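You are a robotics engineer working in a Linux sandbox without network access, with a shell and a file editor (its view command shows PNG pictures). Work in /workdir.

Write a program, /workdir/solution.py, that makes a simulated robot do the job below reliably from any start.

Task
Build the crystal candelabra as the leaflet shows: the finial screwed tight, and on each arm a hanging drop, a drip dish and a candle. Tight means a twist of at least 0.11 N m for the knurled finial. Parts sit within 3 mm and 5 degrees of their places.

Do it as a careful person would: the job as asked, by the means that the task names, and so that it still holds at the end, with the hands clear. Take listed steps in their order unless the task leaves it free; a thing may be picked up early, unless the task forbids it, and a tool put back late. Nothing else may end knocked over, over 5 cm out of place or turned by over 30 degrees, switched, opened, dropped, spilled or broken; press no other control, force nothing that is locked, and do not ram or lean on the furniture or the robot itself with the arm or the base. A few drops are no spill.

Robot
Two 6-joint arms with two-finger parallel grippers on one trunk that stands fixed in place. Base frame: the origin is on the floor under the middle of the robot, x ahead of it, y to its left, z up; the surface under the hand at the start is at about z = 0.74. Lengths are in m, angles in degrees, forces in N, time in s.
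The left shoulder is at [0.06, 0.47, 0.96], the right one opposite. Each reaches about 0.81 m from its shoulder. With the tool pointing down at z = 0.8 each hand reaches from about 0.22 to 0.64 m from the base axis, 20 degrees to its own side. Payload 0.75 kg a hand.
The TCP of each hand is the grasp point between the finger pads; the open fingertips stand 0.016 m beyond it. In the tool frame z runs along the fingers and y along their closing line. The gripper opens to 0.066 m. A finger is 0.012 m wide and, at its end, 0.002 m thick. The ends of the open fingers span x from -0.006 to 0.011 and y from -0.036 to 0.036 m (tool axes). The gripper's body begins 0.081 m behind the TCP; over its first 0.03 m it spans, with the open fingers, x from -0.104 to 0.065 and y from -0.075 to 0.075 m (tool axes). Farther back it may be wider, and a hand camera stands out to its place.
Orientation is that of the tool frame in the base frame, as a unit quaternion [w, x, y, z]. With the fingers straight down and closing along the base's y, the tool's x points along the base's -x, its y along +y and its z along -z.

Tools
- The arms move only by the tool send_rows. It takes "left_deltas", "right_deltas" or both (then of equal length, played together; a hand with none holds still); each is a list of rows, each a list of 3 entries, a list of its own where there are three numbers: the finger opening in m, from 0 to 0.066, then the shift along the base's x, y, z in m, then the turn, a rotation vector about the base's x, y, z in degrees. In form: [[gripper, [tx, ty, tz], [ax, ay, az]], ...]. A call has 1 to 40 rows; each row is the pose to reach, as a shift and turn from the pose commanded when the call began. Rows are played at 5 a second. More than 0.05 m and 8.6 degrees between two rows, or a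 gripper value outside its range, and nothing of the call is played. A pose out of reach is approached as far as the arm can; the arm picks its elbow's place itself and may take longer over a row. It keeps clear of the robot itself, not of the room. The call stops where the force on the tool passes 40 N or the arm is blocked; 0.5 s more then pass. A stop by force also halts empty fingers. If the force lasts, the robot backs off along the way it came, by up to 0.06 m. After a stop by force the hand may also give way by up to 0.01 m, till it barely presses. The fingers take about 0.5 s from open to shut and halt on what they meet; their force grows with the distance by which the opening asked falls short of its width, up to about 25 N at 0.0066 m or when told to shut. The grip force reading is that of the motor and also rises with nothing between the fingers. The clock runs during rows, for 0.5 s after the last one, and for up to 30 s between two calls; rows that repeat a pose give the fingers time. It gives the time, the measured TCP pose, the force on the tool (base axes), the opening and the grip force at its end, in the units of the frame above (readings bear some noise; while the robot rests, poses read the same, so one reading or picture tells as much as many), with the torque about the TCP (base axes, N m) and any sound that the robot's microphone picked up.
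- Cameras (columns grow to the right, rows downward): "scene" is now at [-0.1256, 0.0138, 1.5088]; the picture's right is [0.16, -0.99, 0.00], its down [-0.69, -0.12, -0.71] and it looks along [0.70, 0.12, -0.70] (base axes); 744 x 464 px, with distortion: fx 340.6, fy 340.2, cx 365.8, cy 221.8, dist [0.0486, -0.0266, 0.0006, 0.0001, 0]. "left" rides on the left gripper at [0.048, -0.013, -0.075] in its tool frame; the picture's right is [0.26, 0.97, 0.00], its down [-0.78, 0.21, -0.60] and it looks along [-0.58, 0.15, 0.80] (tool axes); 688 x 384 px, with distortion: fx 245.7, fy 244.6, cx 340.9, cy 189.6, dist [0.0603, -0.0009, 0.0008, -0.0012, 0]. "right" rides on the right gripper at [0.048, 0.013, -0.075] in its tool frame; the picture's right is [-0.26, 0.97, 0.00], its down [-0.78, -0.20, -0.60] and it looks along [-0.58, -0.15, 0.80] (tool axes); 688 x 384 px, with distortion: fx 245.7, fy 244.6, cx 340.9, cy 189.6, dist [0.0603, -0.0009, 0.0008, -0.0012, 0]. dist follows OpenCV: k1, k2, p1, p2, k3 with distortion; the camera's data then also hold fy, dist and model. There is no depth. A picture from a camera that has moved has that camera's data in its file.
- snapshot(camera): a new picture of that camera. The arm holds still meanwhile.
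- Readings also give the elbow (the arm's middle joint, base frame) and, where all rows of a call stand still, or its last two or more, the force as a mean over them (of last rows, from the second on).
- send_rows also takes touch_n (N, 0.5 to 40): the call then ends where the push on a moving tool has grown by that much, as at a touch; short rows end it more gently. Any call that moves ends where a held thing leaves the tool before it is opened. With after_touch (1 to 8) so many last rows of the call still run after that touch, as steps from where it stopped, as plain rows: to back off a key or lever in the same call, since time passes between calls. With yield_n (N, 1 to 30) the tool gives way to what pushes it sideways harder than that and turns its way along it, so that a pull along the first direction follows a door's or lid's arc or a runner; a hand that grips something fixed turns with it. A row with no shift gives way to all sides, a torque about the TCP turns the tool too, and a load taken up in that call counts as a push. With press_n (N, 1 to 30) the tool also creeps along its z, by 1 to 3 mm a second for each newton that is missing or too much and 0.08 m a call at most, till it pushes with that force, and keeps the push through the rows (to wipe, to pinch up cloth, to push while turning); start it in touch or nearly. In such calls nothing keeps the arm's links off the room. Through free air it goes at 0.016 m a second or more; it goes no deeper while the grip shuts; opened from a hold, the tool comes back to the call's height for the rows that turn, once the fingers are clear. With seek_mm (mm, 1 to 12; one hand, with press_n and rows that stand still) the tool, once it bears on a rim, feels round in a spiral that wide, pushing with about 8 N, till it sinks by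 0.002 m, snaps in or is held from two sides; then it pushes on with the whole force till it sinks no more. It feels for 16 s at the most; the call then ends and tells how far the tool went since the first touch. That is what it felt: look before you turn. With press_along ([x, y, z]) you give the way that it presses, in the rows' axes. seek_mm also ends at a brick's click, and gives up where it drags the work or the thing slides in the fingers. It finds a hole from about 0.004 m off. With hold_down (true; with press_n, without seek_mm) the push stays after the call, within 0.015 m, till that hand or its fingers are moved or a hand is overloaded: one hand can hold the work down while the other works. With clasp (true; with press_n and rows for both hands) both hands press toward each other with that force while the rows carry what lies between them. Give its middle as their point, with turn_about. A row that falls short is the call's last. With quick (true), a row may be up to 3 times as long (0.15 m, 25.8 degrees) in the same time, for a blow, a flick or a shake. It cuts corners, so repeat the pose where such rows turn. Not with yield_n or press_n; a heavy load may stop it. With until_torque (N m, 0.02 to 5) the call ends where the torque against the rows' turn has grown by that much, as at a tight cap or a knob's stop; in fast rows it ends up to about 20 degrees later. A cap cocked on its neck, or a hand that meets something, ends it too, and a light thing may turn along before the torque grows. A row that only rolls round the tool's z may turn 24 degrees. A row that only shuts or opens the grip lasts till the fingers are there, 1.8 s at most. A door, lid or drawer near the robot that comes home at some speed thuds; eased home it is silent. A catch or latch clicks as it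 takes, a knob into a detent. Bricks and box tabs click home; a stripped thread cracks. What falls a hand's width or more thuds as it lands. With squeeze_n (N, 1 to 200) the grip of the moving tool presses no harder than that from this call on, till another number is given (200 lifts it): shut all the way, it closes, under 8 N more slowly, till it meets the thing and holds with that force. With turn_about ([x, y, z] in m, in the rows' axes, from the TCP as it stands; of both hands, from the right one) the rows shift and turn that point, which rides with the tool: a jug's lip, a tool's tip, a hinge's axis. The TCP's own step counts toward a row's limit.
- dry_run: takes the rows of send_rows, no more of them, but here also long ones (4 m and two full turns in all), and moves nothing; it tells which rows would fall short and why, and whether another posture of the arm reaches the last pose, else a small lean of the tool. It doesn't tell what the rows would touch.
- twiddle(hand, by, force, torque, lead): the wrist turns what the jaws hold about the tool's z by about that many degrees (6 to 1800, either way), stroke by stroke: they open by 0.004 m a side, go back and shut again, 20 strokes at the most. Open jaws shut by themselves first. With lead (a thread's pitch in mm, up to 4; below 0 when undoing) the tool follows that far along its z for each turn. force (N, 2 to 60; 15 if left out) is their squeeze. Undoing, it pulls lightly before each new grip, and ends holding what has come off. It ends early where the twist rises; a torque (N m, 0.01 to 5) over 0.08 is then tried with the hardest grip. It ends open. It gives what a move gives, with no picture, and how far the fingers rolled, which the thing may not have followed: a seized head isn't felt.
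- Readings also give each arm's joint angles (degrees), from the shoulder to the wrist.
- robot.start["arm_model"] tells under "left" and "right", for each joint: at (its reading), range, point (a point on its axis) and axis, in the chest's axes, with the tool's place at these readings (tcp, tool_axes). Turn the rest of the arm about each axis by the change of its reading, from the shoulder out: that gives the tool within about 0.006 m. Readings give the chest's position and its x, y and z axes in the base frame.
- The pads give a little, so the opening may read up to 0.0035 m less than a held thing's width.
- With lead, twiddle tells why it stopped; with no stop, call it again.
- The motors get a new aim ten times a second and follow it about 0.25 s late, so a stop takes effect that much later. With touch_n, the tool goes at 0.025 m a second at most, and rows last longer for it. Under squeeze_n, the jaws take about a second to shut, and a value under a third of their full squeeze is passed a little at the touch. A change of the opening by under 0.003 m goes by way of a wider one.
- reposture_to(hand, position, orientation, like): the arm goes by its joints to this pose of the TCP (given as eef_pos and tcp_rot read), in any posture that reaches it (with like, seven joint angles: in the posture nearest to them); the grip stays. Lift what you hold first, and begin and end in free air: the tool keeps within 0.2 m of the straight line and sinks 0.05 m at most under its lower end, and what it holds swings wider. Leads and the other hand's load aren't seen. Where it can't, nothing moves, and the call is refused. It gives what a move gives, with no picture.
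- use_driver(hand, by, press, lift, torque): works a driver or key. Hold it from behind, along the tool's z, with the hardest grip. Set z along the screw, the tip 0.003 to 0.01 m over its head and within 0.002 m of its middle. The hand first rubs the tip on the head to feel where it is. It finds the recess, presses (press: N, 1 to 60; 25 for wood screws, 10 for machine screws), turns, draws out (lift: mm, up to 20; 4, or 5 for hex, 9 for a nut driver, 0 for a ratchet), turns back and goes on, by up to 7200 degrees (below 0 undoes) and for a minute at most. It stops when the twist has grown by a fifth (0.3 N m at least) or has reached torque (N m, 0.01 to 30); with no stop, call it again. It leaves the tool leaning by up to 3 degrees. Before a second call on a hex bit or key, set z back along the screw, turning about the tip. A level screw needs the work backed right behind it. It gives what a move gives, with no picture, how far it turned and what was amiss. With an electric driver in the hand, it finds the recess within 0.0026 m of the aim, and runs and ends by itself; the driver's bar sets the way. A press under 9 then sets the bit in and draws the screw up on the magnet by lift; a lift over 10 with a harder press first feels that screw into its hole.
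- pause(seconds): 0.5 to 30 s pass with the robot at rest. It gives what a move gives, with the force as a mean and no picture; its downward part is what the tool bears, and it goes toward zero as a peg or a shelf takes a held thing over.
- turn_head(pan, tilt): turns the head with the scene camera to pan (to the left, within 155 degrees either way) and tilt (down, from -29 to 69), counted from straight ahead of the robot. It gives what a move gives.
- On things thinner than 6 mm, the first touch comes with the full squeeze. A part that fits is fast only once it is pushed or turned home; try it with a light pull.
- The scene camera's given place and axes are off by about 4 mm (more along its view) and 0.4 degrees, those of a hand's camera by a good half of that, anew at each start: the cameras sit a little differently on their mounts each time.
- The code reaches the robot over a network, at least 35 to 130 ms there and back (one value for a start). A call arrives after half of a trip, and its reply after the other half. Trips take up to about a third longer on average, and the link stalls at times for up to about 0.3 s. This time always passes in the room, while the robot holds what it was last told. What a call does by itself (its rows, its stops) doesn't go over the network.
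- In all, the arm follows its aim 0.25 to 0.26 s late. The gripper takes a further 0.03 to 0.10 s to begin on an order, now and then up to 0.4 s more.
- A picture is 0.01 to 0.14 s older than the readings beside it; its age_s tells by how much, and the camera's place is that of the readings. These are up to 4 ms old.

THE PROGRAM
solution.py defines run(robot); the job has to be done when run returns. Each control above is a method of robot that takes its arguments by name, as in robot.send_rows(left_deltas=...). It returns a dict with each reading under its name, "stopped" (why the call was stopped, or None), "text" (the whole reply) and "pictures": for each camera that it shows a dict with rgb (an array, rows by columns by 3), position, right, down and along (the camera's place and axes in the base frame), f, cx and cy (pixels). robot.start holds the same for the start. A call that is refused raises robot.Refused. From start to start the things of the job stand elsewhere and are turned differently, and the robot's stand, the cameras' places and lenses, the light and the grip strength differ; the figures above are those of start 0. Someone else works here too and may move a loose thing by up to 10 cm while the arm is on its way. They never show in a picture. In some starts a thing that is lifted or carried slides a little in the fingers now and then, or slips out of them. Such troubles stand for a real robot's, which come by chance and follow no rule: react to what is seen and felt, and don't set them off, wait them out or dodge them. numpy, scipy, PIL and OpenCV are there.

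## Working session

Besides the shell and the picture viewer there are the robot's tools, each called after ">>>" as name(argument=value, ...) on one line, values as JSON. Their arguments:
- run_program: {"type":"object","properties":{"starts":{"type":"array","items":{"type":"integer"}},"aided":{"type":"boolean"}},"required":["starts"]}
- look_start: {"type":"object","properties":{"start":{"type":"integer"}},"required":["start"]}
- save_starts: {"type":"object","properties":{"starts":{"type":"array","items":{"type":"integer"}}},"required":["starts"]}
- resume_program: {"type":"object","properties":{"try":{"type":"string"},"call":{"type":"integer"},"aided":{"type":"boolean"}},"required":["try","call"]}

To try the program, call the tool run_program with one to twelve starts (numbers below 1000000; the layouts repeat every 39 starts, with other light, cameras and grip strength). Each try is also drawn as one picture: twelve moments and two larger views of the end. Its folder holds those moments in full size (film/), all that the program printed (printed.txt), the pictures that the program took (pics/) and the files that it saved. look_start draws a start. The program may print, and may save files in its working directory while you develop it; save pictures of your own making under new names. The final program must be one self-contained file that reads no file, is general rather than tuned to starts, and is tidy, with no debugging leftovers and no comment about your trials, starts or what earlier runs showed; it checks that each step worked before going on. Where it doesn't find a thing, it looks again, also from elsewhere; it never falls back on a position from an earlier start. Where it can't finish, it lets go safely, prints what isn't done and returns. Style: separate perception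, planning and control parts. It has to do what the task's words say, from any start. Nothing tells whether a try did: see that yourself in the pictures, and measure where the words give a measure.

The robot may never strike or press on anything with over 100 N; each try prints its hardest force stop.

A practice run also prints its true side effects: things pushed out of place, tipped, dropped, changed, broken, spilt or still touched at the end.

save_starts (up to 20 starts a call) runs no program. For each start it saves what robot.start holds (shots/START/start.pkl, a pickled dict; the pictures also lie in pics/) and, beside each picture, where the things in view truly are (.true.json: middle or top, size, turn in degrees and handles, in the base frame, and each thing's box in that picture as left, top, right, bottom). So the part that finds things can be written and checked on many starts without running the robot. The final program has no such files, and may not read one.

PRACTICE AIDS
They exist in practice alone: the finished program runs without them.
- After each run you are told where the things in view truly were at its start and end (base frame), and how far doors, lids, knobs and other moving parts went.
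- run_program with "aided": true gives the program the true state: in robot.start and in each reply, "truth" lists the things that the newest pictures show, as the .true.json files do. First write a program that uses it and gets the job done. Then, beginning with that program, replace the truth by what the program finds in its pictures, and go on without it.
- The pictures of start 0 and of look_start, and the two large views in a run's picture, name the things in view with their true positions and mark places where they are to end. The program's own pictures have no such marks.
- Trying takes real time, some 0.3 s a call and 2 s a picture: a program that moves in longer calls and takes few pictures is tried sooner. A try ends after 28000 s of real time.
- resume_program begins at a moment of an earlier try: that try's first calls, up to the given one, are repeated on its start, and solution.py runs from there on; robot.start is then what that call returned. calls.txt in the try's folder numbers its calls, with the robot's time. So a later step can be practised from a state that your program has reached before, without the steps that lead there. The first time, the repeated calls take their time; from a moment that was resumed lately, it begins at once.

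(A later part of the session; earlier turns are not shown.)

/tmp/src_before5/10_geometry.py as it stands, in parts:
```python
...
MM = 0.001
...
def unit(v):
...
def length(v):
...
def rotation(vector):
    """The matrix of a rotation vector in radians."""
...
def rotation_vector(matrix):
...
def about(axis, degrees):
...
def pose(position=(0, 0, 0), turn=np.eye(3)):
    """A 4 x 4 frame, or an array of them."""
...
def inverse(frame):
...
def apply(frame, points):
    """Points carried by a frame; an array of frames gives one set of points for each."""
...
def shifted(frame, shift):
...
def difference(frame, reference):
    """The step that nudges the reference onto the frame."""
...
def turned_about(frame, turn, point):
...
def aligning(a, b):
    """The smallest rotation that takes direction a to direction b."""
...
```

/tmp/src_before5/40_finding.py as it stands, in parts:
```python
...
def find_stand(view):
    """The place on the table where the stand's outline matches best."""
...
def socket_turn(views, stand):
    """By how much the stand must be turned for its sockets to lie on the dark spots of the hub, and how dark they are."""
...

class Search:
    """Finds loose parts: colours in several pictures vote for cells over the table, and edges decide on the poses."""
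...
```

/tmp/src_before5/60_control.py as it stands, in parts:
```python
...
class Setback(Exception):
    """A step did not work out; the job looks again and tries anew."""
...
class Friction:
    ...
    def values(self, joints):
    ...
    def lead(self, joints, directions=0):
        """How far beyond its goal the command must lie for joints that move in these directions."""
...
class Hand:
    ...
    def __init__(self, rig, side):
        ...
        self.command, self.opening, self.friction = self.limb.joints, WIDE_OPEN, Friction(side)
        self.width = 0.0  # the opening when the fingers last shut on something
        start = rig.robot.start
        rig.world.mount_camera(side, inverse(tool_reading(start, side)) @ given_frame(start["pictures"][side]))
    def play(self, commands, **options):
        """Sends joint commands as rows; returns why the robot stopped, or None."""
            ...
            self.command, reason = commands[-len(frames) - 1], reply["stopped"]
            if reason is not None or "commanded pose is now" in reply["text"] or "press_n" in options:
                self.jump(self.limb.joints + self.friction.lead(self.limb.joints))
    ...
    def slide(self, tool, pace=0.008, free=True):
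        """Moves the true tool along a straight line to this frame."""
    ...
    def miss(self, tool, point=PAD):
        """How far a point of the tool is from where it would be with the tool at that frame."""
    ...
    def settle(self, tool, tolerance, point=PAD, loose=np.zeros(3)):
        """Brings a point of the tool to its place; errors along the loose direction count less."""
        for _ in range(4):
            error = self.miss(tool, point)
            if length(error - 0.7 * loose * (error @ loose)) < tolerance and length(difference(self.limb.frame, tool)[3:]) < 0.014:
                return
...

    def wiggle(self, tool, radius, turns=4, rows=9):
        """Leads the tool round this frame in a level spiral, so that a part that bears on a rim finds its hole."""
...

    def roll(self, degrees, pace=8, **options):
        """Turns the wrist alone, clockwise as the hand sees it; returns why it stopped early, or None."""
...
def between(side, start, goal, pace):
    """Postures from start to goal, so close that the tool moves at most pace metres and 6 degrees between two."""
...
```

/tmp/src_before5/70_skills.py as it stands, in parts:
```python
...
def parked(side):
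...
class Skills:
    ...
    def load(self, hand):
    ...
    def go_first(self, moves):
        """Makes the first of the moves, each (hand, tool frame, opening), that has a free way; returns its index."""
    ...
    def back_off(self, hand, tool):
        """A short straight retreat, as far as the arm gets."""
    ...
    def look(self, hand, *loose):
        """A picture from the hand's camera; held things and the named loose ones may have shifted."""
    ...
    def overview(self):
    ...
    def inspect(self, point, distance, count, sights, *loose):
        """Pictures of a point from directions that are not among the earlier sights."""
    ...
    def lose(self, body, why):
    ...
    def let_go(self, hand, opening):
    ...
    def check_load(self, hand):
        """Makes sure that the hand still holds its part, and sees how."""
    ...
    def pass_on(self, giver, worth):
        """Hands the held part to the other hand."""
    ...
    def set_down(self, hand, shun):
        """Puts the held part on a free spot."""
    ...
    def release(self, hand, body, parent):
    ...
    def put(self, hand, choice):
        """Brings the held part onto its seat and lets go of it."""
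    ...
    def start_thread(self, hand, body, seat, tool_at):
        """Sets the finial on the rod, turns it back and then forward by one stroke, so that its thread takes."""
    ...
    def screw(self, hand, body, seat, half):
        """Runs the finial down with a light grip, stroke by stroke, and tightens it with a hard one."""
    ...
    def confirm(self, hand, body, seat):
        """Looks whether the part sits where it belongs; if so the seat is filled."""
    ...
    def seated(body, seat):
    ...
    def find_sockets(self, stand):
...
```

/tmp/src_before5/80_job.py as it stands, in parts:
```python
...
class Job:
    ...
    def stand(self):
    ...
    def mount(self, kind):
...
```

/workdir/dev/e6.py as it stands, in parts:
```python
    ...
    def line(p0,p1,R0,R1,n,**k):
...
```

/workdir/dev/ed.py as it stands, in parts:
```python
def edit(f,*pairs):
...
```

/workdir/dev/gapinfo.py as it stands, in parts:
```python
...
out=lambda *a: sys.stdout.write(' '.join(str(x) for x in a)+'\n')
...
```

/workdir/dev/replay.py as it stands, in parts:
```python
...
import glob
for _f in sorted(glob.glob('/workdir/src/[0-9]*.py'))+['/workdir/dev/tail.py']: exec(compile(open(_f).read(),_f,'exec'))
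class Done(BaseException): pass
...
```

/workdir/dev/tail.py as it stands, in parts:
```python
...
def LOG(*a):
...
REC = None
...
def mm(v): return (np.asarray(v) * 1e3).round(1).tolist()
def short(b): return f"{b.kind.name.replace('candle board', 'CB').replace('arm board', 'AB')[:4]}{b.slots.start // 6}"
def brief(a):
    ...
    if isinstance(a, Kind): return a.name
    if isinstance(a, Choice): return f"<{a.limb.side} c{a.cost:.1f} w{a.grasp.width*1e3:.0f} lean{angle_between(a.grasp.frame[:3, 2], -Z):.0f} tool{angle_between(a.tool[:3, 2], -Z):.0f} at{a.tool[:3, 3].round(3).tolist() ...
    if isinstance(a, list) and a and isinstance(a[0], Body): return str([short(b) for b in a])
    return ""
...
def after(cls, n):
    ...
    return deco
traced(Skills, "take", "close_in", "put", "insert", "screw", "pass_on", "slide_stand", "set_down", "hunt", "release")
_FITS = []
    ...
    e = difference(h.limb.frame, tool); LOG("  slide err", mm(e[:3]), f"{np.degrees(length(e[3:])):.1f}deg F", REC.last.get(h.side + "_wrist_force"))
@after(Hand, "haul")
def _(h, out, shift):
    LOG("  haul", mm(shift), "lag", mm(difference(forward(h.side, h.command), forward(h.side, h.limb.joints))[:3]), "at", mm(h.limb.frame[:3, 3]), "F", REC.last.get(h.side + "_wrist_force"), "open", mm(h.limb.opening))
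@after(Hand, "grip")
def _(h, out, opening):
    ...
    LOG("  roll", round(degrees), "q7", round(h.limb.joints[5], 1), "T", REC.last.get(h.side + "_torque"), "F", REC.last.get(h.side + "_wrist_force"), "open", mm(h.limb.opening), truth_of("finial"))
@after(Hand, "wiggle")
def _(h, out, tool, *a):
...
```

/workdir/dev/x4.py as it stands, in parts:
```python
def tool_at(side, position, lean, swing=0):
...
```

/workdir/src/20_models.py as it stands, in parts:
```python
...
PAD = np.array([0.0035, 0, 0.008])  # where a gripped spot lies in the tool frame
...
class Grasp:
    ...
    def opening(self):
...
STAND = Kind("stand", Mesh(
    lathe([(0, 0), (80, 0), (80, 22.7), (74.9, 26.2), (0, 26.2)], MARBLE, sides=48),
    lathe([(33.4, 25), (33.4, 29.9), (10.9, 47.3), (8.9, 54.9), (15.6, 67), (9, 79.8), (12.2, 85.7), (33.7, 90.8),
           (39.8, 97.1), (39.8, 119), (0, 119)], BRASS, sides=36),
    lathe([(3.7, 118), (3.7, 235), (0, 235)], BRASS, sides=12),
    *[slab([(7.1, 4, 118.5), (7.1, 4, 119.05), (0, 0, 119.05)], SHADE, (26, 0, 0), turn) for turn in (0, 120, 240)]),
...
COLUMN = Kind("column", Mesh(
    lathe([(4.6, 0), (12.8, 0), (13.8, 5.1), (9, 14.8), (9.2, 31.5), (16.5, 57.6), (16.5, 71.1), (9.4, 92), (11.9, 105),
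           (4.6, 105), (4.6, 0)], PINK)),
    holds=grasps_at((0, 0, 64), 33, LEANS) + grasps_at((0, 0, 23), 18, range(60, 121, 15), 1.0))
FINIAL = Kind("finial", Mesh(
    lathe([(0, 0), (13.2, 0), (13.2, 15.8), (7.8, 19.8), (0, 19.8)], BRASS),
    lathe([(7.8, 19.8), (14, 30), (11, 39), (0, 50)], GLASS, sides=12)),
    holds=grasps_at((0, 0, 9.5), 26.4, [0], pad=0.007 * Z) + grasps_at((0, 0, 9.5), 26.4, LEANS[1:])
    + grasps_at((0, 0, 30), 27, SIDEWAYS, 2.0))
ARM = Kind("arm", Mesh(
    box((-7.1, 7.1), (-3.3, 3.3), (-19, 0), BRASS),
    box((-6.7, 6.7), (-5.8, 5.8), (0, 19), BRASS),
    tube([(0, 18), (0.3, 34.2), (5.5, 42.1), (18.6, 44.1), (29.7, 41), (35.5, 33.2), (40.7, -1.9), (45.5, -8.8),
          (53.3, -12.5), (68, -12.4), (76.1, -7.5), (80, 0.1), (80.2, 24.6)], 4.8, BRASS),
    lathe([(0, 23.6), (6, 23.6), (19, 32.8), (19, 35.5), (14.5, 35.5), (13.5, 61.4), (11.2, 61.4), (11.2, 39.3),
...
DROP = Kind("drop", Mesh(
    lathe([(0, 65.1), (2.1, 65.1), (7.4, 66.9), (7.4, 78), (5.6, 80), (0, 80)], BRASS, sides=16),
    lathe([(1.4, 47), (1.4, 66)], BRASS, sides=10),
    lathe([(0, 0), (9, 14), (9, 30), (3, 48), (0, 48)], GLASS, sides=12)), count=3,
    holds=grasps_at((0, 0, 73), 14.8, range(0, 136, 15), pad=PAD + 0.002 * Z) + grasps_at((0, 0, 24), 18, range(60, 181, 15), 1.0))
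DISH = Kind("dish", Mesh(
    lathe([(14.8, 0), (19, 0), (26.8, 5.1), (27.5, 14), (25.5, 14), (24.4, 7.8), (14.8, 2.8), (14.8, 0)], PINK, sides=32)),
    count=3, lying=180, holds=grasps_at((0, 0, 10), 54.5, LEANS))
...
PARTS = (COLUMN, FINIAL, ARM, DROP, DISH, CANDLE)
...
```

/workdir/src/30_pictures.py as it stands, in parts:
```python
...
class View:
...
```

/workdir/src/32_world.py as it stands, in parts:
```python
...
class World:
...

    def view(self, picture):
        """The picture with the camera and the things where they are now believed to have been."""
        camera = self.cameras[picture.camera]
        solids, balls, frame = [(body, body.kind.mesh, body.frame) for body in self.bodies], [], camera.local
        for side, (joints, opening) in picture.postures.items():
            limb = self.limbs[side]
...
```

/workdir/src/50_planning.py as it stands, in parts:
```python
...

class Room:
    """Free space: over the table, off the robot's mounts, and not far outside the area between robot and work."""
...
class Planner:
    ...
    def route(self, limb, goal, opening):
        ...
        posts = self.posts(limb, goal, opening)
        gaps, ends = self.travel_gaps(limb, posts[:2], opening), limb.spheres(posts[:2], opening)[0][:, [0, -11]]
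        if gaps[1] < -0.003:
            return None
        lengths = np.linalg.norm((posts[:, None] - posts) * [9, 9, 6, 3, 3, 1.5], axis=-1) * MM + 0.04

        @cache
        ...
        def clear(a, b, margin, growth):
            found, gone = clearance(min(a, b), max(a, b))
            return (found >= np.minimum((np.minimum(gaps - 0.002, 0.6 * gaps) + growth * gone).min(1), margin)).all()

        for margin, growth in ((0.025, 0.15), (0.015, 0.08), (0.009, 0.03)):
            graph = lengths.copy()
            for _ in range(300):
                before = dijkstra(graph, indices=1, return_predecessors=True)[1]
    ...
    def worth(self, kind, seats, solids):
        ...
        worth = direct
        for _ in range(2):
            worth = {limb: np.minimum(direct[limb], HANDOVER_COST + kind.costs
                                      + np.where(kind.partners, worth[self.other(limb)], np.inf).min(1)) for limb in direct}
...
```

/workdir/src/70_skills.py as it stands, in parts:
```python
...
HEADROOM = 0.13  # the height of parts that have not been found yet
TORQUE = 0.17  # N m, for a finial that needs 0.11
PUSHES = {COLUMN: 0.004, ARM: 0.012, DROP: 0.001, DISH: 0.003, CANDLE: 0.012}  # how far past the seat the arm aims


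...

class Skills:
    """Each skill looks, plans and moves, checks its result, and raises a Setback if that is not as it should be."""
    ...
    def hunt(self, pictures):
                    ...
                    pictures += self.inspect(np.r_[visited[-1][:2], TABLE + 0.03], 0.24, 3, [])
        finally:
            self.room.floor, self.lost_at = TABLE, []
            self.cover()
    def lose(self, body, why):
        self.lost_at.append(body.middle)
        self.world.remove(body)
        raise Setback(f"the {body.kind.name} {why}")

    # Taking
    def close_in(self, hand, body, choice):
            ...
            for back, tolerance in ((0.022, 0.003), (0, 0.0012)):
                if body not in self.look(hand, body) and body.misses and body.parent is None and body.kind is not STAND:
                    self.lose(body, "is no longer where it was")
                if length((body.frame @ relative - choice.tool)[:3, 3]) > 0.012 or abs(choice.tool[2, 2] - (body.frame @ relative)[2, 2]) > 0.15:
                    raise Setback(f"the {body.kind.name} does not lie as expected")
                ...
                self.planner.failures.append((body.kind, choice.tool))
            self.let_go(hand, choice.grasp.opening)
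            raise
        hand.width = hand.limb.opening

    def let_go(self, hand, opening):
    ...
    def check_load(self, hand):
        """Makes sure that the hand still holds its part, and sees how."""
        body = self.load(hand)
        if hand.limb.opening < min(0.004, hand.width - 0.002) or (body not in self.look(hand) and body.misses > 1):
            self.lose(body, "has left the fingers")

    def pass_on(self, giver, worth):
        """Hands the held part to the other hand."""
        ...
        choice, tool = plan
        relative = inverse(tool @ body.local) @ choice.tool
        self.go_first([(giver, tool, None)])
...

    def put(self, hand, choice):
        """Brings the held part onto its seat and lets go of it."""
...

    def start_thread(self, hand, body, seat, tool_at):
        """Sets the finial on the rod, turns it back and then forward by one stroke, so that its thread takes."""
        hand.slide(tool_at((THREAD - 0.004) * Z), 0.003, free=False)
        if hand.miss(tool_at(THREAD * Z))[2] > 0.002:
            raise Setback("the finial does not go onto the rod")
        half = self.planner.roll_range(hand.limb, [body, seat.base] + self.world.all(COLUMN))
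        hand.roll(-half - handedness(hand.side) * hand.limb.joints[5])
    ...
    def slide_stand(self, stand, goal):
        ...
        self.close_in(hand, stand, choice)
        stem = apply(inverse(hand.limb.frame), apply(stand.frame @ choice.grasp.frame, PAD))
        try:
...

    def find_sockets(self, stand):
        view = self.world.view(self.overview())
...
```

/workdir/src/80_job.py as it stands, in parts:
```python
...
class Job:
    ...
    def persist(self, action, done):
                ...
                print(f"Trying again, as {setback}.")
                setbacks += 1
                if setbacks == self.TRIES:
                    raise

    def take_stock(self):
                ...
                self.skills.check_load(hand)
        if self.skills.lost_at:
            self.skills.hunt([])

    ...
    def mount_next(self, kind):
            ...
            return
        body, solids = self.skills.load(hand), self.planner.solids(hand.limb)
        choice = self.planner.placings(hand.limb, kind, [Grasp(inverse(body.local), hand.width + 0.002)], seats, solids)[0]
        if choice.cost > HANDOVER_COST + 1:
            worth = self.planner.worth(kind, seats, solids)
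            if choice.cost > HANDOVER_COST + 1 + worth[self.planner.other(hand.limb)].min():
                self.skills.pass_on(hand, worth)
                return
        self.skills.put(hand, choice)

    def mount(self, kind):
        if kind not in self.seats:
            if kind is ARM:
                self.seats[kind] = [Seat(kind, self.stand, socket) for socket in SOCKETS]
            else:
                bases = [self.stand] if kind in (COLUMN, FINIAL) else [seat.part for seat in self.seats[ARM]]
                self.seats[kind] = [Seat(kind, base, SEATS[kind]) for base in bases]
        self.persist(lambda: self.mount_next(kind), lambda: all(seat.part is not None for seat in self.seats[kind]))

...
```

```bash
cd /workdir; python - <<'E'
import sys; sys.path.insert(0,'dev')
from ed import edit
edit('src/50_planning.py',
("""        gaps, ends = self.travel_gaps(limb, posts[:2], opening), limb.spheres(posts[:2], opening)[0][:, [0, -11]]
        if gaps[1] < -0.003:
            return None
        lengths = np.linalg.norm((posts[:, None] - posts) * [9, 9, 6, 3, 3, 1.5], axis=-1) * MM + 0.04
""","""        gaps, ends = self.travel_gaps(limb, posts, opening), limb.spheres(posts[:2], opening)[0][:, [0, -11]]
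        if gaps[1] < -0.003:
            return None
        lengths = np.linalg.norm((posts[:, None] - posts) * [9, 9, 6, 3, 3, 1.5], axis=-1) * MM + 0.04
        linked = (gaps[:, None] > 0.028) | (lengths <= np.sort(lengths, axis=1)[:, :12].max(1, keepdims=True))
        linked[:2, :2] = linked[:2, gaps > 0.028] = True
"""),
("np.minimum(gaps - 0.002, 0.6 * gaps) + growth","np.minimum(gaps - 0.002, 0.6 * gaps)[:2] + growth"),
("graph = lengths.copy()\n            for _ in range(300):","graph = lengths * (linked & linked.T)\n            for _ in range(600):"))

edit('src/60_control.py',
("""            if length(error - 0.7 * loose""","""            if length(error - 0.7 * loose"""),
("        for _ in range(4):\n            error = self.miss","        for _ in range(2):\n            error = self.miss"),
(("    def wiggle(self","    def roll(self"),'''    def press(self, tools, point, forces):
        """Leads the tool through close-lying frames while a point of its load pushes with a force at each."""
        tools = [turned_about(tool, rotation(np.cross(tool[:3, :3] @ (point - PAD), force) / PAD_STIFFNESS), apply(tool, PAD))
                 for tool, force in zip(tools, forces)]
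        path, room = self.limb.joints_for(np.array(tools))
        if room.min() < -3.5 or np.abs(path - self.limb.joints).max() > 30:
            raise Setback(f"the {self.side} arm cannot reach along the line")
        aims = path + [strain(self.side, joints, point, force) for joints, force in zip(path, forces)]
        ways = np.clip(np.gradient(np.r_[[self.limb.joints], aims], axis=0)[1:] / 0.04, -1, 1)
        commands = [aim + self.friction.lead(joints, way) for aim, joints, way in zip(aims, path, ways)]
        reason = self.play(between(self.side, self.command, commands[0], 0.01) + commands[1:] + commands[-1:])
        if reason is not None:
            raise Setback(f"the {self.side} arm stopped: {reason}")

    def haul(self, tool, force):
        """Draws a heavy thing toward this tool frame, with a force to spare for its friction; True if the arm stopped."""
        goal, room = self.limb.joints_for(tool)
        if room < -3.5:
            raise Setback(f"the {self.side} arm cannot pull any farther")
        aim = goal + strain(self.side, goal, PAD, force)
        command = aim + self.friction.lead(goal, np.clip((goal - self.limb.joints) / 0.3, -1, 1))
        return self.play(between(self.side, self.command, command, 0.007)) is not None

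'''),
("""        self.width = 0.0  # the opening when the fingers last shut on something
""","""        self.grasp, self.width = None, 0.0  # how the fingers last shut on something, and their opening then
        self.troubles = 0  # setbacks with what they hold
"""),
(""" or "commanded pose is now" in reply["text"] or "press_n" in options:""",""" or "commanded pose is now" in reply["text"]:"""))

edit('src/70_skills.py',
("PUSHES = {COLUMN: 0.004, ARM: 0.012, DROP: 0.001, DISH: 0.003, CANDLE: 0.012}  # how far past the seat the arm aims\n",
"""HOVER = 0.004  # the gap from which a part starts to feel for its opening
STRIDES = {COLUMN: 0.12, ARM: 0.007, DROP: 0.012, DISH: 0.03, CANDLE: 0.011}  # how far a part goes in between two looks
PUSHES = {COLUMN: 3, ARM: 3, DROP: 0.5, DISH: 2.5, CANDLE: 7}  # N, to seat it
"""),
("class Skills:",'''def spiral(way, radii):
    """Offsets that circle round a direction at these radii, nine to a turn."""
    return np.asarray(radii)[:, None] * turns_about(2, 40 * np.arange(len(radii)))[:, :, 0] @ aligning(Z, way).T


class Skills:'''),
("""                if body not in self.look(hand, body) and body.misses and body.parent is None and body.kind is not STAND:
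                    self.lose(body, "is no longer where it was")
""","""                if body not in self.look(hand, body) and body.misses and body.parent is None:
                    self.lose(body, "is no longer where it was")
"""),
("        hand.width = hand.limb.opening\n","        hand.grasp, hand.width, hand.troubles = choice.grasp, hand.limb.opening, 0\n"),
("""        self.lost_at.append(body.middle)
        self.world.remove(body)
        raise Setback(f"the {body.kind.name} {why}")
""","""        self.forget(body)
        raise Setback(f"the {body.kind.name} {why}")

    def forget(self, body):
        \"\"\"A part is gone from its place; the stand is kept, as it is never far.\"\"\"
        if body.kind is not STAND:
            self.lost_at.append(body.middle)
            self.world.remove(body)
"""),
(("    def put(self, hand, choice):","    def start_thread("),'''    def put(self, hand, choices):
        """Brings the held part onto the first of the seats that has a free way, and lets go of it."""
        body = self.load(hand)
        placings = [Placing(body, choice) for choice in choices]
        placing = placings[self.go_first([(hand, placing.tool(short_of(body.kind, WAITING)), None) for placing in placings])]
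        try:
            self.watch(hand, placing)
            self.enter(hand, placing)
            if body.kind is FINIAL:
                self.screw(hand, body, placing.seat, self.start_thread(hand, body, placing.seat))
            else:
                self.insert(hand, placing)
        except Setback:
            placing.seat.penalty += 0.5
            if self.load(hand) is not None:
                self.withdraw(hand, placing)
            raise
        self.release(hand, body, placing.seat.base)
        self.confirm(hand, body, placing.seat)

    def watch(self, hand, placing):
        """A look at the held part and its seat; returns whether the part was made out."""
        seen = self.check_load(hand)
        if placing.seat.base.root.misses > 1:
            raise Setback("the stand is no longer where it was")
        return seen

    def withdraw(self, hand, placing):
        """Takes the held part back along its way in."""
        kind = placing.body.kind
        if kind is DROP:
            self.back_off(hand, shifted(hand.limb.frame, (WAYS_IN[kind][0, 2] - placing.offset[2]) * Z))
        self.back_off(hand, shifted(hand.limb.frame, -placing.way * max(placing.depth + WAITING, 0)))

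    def enter(self, hand, placing):
        """Sets the part's leading end on its opening with a light push, and circles until it has slipped in."""
        kind, drift = placing.body.kind, np.zeros(3)
        for attempt in range(5):
            if attempt:
                hand.slide(shifted(hand.limb.frame, -placing.way * (placing.depth + HOVER)), free=False)
            hand.slide(placing.tool(short_of(kind, HOVER)), free=not attempt)
            self.watch(hand, placing)
            if length(placing.aside) > 0.002:
                hand.slide(placing.tool(short_of(kind, HOVER)))
            descent = [placing.tool(short_of(kind, gap)) for gap in np.linspace(HOVER, 0, 4)[1:]]
            radii = np.r_[0, np.linspace(0.6, 2.8 + 0.4 * attempt, 31), 1.5, 0] * MM
            tools = descent + list(shifted(descent[-1], spiral(placing.way, radii) - drift))
            hand.press(tools, placing.tip, np.outer(np.r_[0, 0, 0, np.linspace(1.5, 2.5, 32), 3, 3.5], placing.way))
            self.watch(hand, placing)
            if placing.depth > 0.0016 and length(placing.aside) < 0.003:
                return
            drift = np.clip(drift + 0.6 * placing.aside, -0.003, 0.003)
        raise Setback(f"the {kind.name} does not find its opening")

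    def insert(self, hand, placing):
        """Works the part in stride by stride, circling a little so that it does not jam, and pushes it onto its seat."""
        kind, stalls = placing.body.kind, 0
        full = length(np.subtract(*WAYS_IN[kind]))
        while placing.depth < full - 0.002:
            start = placing.depth
            goal = full if full - start < 1.3 * STRIDES[kind] else start + STRIDES[kind]
            depths = np.linspace(start, goal, 10 + int((goal - start) / 0.006) + 9 * stalls)
            tools = np.array([placing.tool(short_of(kind, -depth)) for depth in depths])
            radii = (1.2 + 0.6 * stalls) * MM * np.minimum(np.arange(len(depths))[::-1] / 2, 1)
            forces = np.linspace(1.5, PUSHES[kind] if goal == full else 2, len(depths)) + stalls
            hand.press(shifted(tools, spiral(placing.way, radii)), placing.tip, np.outer(forces, placing.way))
            self.watch(hand, placing)
            stalls += placing.depth < start + 0.3 * (goal - start)
            if stalls > 2 or length(placing.aside) > 0.005:
                raise Setback(f"the {kind.name} sticks on its way in")
        if kind is DROP:
            tools = [placing.tool(share * WAYS_IN[kind][1]) for share in np.linspace(1, 0, 7)]
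            hand.press(tools, placing.tip, np.outer(np.linspace(0, 1, 7) ** 3, -Z))

'''),
("""    def start_thread(self, hand, body, seat, tool_at):
        \"\"\"Sets the finial on the rod, turns it back and then forward by one stroke, so that its thread takes.\"\"\"
        hand.slide(tool_at((THREAD - 0.004) * Z), 0.003, free=False)
        if hand.miss(tool_at(THREAD * Z))[2] > 0.002:
            raise Setback("the finial does not go onto the rod")
""","""    def start_thread(self, hand, body, seat):
        \"\"\"Turns the finial on the rod back and then forward by one stroke, so that its thread takes.\"\"\"
"""),
("""        \"\"\"Makes sure that the hand still holds its part, and sees how.\"\"\"
        body = self.load(hand)
        if hand.limb.opening < min(0.004, hand.width - 0.002) or (body not in self.look(hand) and body.misses > 1):
            self.lose(body, "has left the fingers")
""","""        \"\"\"Makes sure that the hand still holds its part, and sees how; returns whether the part was made out.\"\"\"
        body = self.load(hand)
        seen = hand.limb.opening > min(0.004, hand.width - 0.002) and body in self.look(hand)
        if hand.limb.opening < 0.004:
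            self.lose(body, "has left the fingers")
        return seen
"""),
("""        self.look(hand, body)
        if not self.seated(body, seat):
""","""        if body not in self.look(hand, body) or not self.seated(body, seat):
            self.inspect(body.middle, 0.2, 2, [], body)
        if not self.seated(body, seat):
"""),
(("        stem = apply(inverse(hand.limb.frame)","        finally:\n            hand.rest()"),'''        held, pull = hand.limb.frame, 0.5 * DRAG
        stem = apply(inverse(held), apply(stand.frame @ choice.grasp.frame, PAD))
        try:
            for _ in range(16):
                here = apply(hand.limb.frame, stem)
                rest = (goal[:3, 3] - here) * [1, 1, 0]
                step = unit(rest) * min(length(rest), 0.02)
                if length(rest) < 0.007 or pull > 1.4 * DRAG or hand.limb.opening < hand.width - 0.004:
                    break
                if hand.haul(shifted(held, (here + step - apply(held, stem)) * [1, 1, 0]), pull * unit(rest) + RELIEF * Z):
                    break
                pull += 5 * np.clip(0.8 - (apply(hand.limb.frame, stem) - here) @ step / (step @ step), -0.6, 1)
'''),
("""            self.let_go(hand, choice.grasp.opening)
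            self.find_sockets(stand)
""","""            self.let_go(hand, choice.grasp.opening)
            self.find_turn(stand, self.overview())
"""),
(("    def find_sockets(self, stand):",None),'''    def find_turn(self, stand, picture):
        view = self.world.view(picture)
        arms = [body for body in self.world.all(ARM) if body.parent is stand]
        stand.local = stand.local @ pose(turn=about(Z, arms_turn(view, stand, arms) if arms else socket_turn([view], stand)[0]))
        self.world.loosen(stand, spread_of([2, 2, 0.01], [0.01, 0.01, 4]))
        self.world.observe(picture)
        self.cover()

    def find_stand_again(self, stand):
        """The stand has been moved: finds it roughly so that the arms can get clear, and then well."""
        for picture in (lambda: self.rig.picture("scene"), self.overview):
            picture = picture()
            view = self.world.view(picture, [body for body in self.world.bodies if body.root is stand])
            stand.local = pose(find_stand(view)[:3, 3], stand.local[:3, :3])
            self.world.loosen(stand, spread_of([8, 8, 0.01], [0.01, 0.01, 1]))
            self.find_turn(stand, picture)
'''),
("TORQUE = 0.17","RELIEF = 6.5  # N of the stand's weight that a hand takes while it slides it\nTORQUE = 0.17"))
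edit('src/32_world.py',
("    def view(self, picture):","    def view(self, picture, without=()):"),
("""        solids, balls, frame = [(body, body.kind.mesh, body.frame) for body in self.bodies], [], camera.local
""","""        solids = [(body, body.kind.mesh, body.frame) for body in self.bodies if body not in without]
        balls, frame = [], camera.local
"""))
edit('src/40_finding.py',("class Search:",'''def arms_turn(view, stand, arms):
    """By how much the stand must be turned for the arms on it to match the picture."""
    def score(turn):
        frames = [stand.frame @ pose(turn=about(Z, turn)) @ arm.local for arm in arms]
        lines = [view.outline(ARM.mesh, frame, arm) for frame, arm in zip(frames, arms)]
        return sum(view.likeness(line, line.pixels[None])[0] for line in lines if len(line))
    half = 60 if len(arms) == 3 else 180
    return max(np.arange(-half, half, 2.0), key=score)


class Search:'''))
edit('src/50_planning.py',("class Room:",'''class Placing:
    """A held part on its way into a seat, as both are now believed to be."""

    def __init__(self, body, choice):
        self.body, self.seat = body, choice.seat
        self.spin = inverse(self.seat.frame) @ choice.tool @ body.local

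    def tool(self, offset):
        """The tool frame that puts the part at this offset from its seat."""
        return self.seat.frame @ pose(offset) @ self.spin @ inverse(self.body.local)

    @property
    def tip(self):
        """The part's leading end in the tool frame."""
        return apply(self.body.local, TIPS[self.body.kind])

    @property
    def way(self):
        first, last = WAYS_IN[self.body.kind]
        return self.seat.frame[:3, :3] @ unit(last - first)

    @property
    def offset(self):
        tip = TIPS[self.body.kind]
        return apply(inverse(self.seat.frame) @ self.body.frame, tip) - tip

    @property
    def beyond(self):
        return self.seat.frame[:3, :3] @ (self.offset - WAYS_IN[self.body.kind][0])

    @property
    def depth(self):
        """How far the leading end has gone into its opening."""
        return self.beyond @ self.way

    @property
    def aside(self):
        return self.beyond - self.depth * self.way


class Room:'''))
edit('src/80_job.py',
("""                setbacks += 1
""","""                setbacks += 1
                for hand in self.skills.hands.values():
                    hand.troubles += 1
"""),
("""        if self.skills.lost_at:
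""","""        if self.stand.misses:
            self.skills.find_stand_again(self.stand)
        for body in self.world.all(*PARTS):
            if body.parent is None and body.misses > 1:
                self.skills.forget(body)
        if self.skills.lost_at:
"""),
(("        body, solids = self.skills.load(hand), self","    def mount(self"),'''        body, solids = self.skills.load(hand), self.planner.solids(hand.limb)
        grasp = replace(hand.grasp, frame=inverse(body.local), cost=0)
        choices = [self.planner.placings(hand.limb, kind, [grasp], [seat], solids)[0] for seat in seats]
        choices = sorted([choice for choice in choices if np.isfinite(choice.cost)], key=lambda choice: choice.cost)
        direct = choices[0].cost + 1.5 * hand.troubles if choices and hand.troubles < 4 else np.inf
        if direct > HANDOVER_COST + 1 and hand.troubles < 5:
            worth = self.planner.worth(kind, seats, solids)[self.planner.other(hand.limb)]
            plan = self.planner.handover(hand.limb, body, worth) if direct > HANDOVER_COST + worth.min() else None
            if plan is not None and direct > HANDOVER_COST + plan[0].cost - 1:
                self.skills.pass_on(hand, *plan)
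                return
        if np.isfinite(direct):
            self.skills.put(hand, choices)
        else:
            self.skills.set_down(hand, self.stand.frame[None, :3, 3])

'''))
edit('src/70_skills.py',
(("    def pass_on(self","        relative = inverse(tool @"),'''    def pass_on(self, giver, choice, tool):
        """Holds the part out at this tool frame, and lets the other hand take it."""
        taker, body = self.other(giver), self.load(giver)
'''))
edit('dev/tail.py',
(('@after(Hand, "haul")','@after(Hand, "grip")'),'''@after(Hand, "haul")
def _(h, out, tool, force):
    LOG("  haul", force, "lag", mm(difference(forward(h.side, h.command - h.friction.lead(h.limb.joints)), forward(h.side, h.limb.joints))[:3]), "at", mm(h.limb.frame[:3, 3]), "F", REC.last.get(h.side + "_wrist_force"), "open", mm(h.limb.opening))
'''),
(('@after(Hand, "wiggle")',None),'''@after(Hand, "press")
def _(h, out, tools, *a):
    e = difference(h.limb.frame, tools[-1]); LOG("  press err", mm(e[:3]), f"{np.degrees(length(e[3:])):.1f}deg F", REC.last.get(h.side + "_wrist_force"))
@after(Skills, "watch")
def _(s, out, hand, p):
    e = inverse(p.seat.frame) @ p.body.frame
    LOG("  WATCH", short(p.body), "" if out else "UNSEEN", "offset", mm(p.offset), "depth", mm(p.depth), "tilt", np.degrees(rotation_vector(aligning(Z, e[:3, 2]) if p.body.kind.round else e[:3, :3])).round(1).tolist())
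'''),
('''    if isinstance(a, list) and a and isinstance(a[0], Body)''','''    if isinstance(a, list) and a and isinstance(a[0], Choice): return brief(a[0])
    if isinstance(a, list) and a and isinstance(a[0], Body)'''),
('''w{a.grasp.width*1e3:.0f} lean''','''w{a.grasp.width*1e3:.0f} h{a.grasp.handicap} lean'''),
('"hunt", "release")','"hunt", "release", "find_stand_again", "inspect")'))
E
grep -n "^from\|WAYS_IN\|THREAD" src/*.py | cut -c1-140; cat > /tmp/m.py <<'E'
import sys; sys.path.insert(0,'/workdir/dev')
from gapinfo import *
for d,n,side in (('020_start13','s39','left'),('020_start11','s224','left'),('020_start18','s261','right')):
    job=load(d,n); t0=time.time(); l=job.world.limbs[side]; p=job.planner.route(l,parked(side),l.opening); out(d,p,time.time()-t0)
E
python /tmp/m.py
```

```text
src/00_head.py:7:from dataclasses import dataclass, field, replace
src/00_head.py:8:from functools import cache, cached_property
src/00_head.py:12:from scipy import ndimage
src/00_head.py:13:from scipy.linalg import block_diag
src/00_head.py:14:from scipy.sparse.csgraph import dijkstra
src/00_head.py:15:from scipy.spatial.transform import Rotation
src/20_models.py:212:WAYS_IN = {kind: np.array(way) * MM for kind, way in {
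src/20_models.py:216:THREAD, PITCH = 0.0076, 0.00125  # how far the finial goes down its thread, in all and per turn
src/20_models.py:222:    first, last = WAYS_IN[kind]
src/50_planning.py:64:        first, last = WAYS_IN[self.body.kind]
src/50_planning.py:74:        return self.seat.frame[:3, :3] @ (self.offset - WAYS_IN[self.body.kind][0])
src/50_planning.py:262:                        + [shifted(tools, seat.frame[:3, :3] @ offset) for offset in (short_of(kind, WAITING), WAYS_I
src/70_skills.py:285:            self.back_off(hand, shifted(hand.limb.frame, (WAYS_IN[kind][0, 2] - placing.offset[2]) * Z))
src/70_skills.py:311:        full = length(np.subtract(*WAYS_IN[kind]))
src/70_skills.py:325:            tools = [placing.tool(share * WAYS_IN[kind][1]) for share in np.linspace(1, 0, 7)]
src/70_skills.py:334:        body.local = seat.local @ pose((THREAD - PITCH * half / 180) * Z)
src/70_skills.py:342:        for _ in range(int(THREAD / PITCH * 1.6 * 180 / half) + 4):
020_start13 [[ 74.9  45.4  78.6 -53.3  66.3 119. ]
 [ 77.   22.7  86.  -68.1 101.9 121.6]
 [ -1.4 -36.1 114.7  -1.5  91.5   8.5]] 2.2234387397766113
020_start11 [[ -1.4 -36.1 114.7  -1.5  91.5   8.5]] 0.07136678695678711
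020_start18 [[ 41.   41.7  58.5 -19.   65.1  67.7]
 [ -1.4 -36.1 114.7  -1.5  91.5   8.5]] 0.5541424751281738
```

```bash
cd /workdir; wc -l src/*; cat dev/x3.py; cat dev/build.py
```

```text
    17 src/00_head.py
   151 src/10_geometry.py
   329 src/20_models.py
   296 src/30_pictures.py
   294 src/32_world.py
   202 src/40_finding.py
   452 src/50_planning.py
   184 src/60_control.py
   414 src/70_skills.py
   112 src/80_job.py
  2451 total
import sys,glob
src="".join(open(f).read() for f in sorted(glob.glob('/workdir/src/[0-9]*.py')))
for f in sys.argv[1:]: src+=open('/workdir/dev/'+f+'.py').read()
compile(src,'solution.py','exec'); open('/workdir/solution.py','w').write(src); print(len(src.splitlines()),'lines')
```

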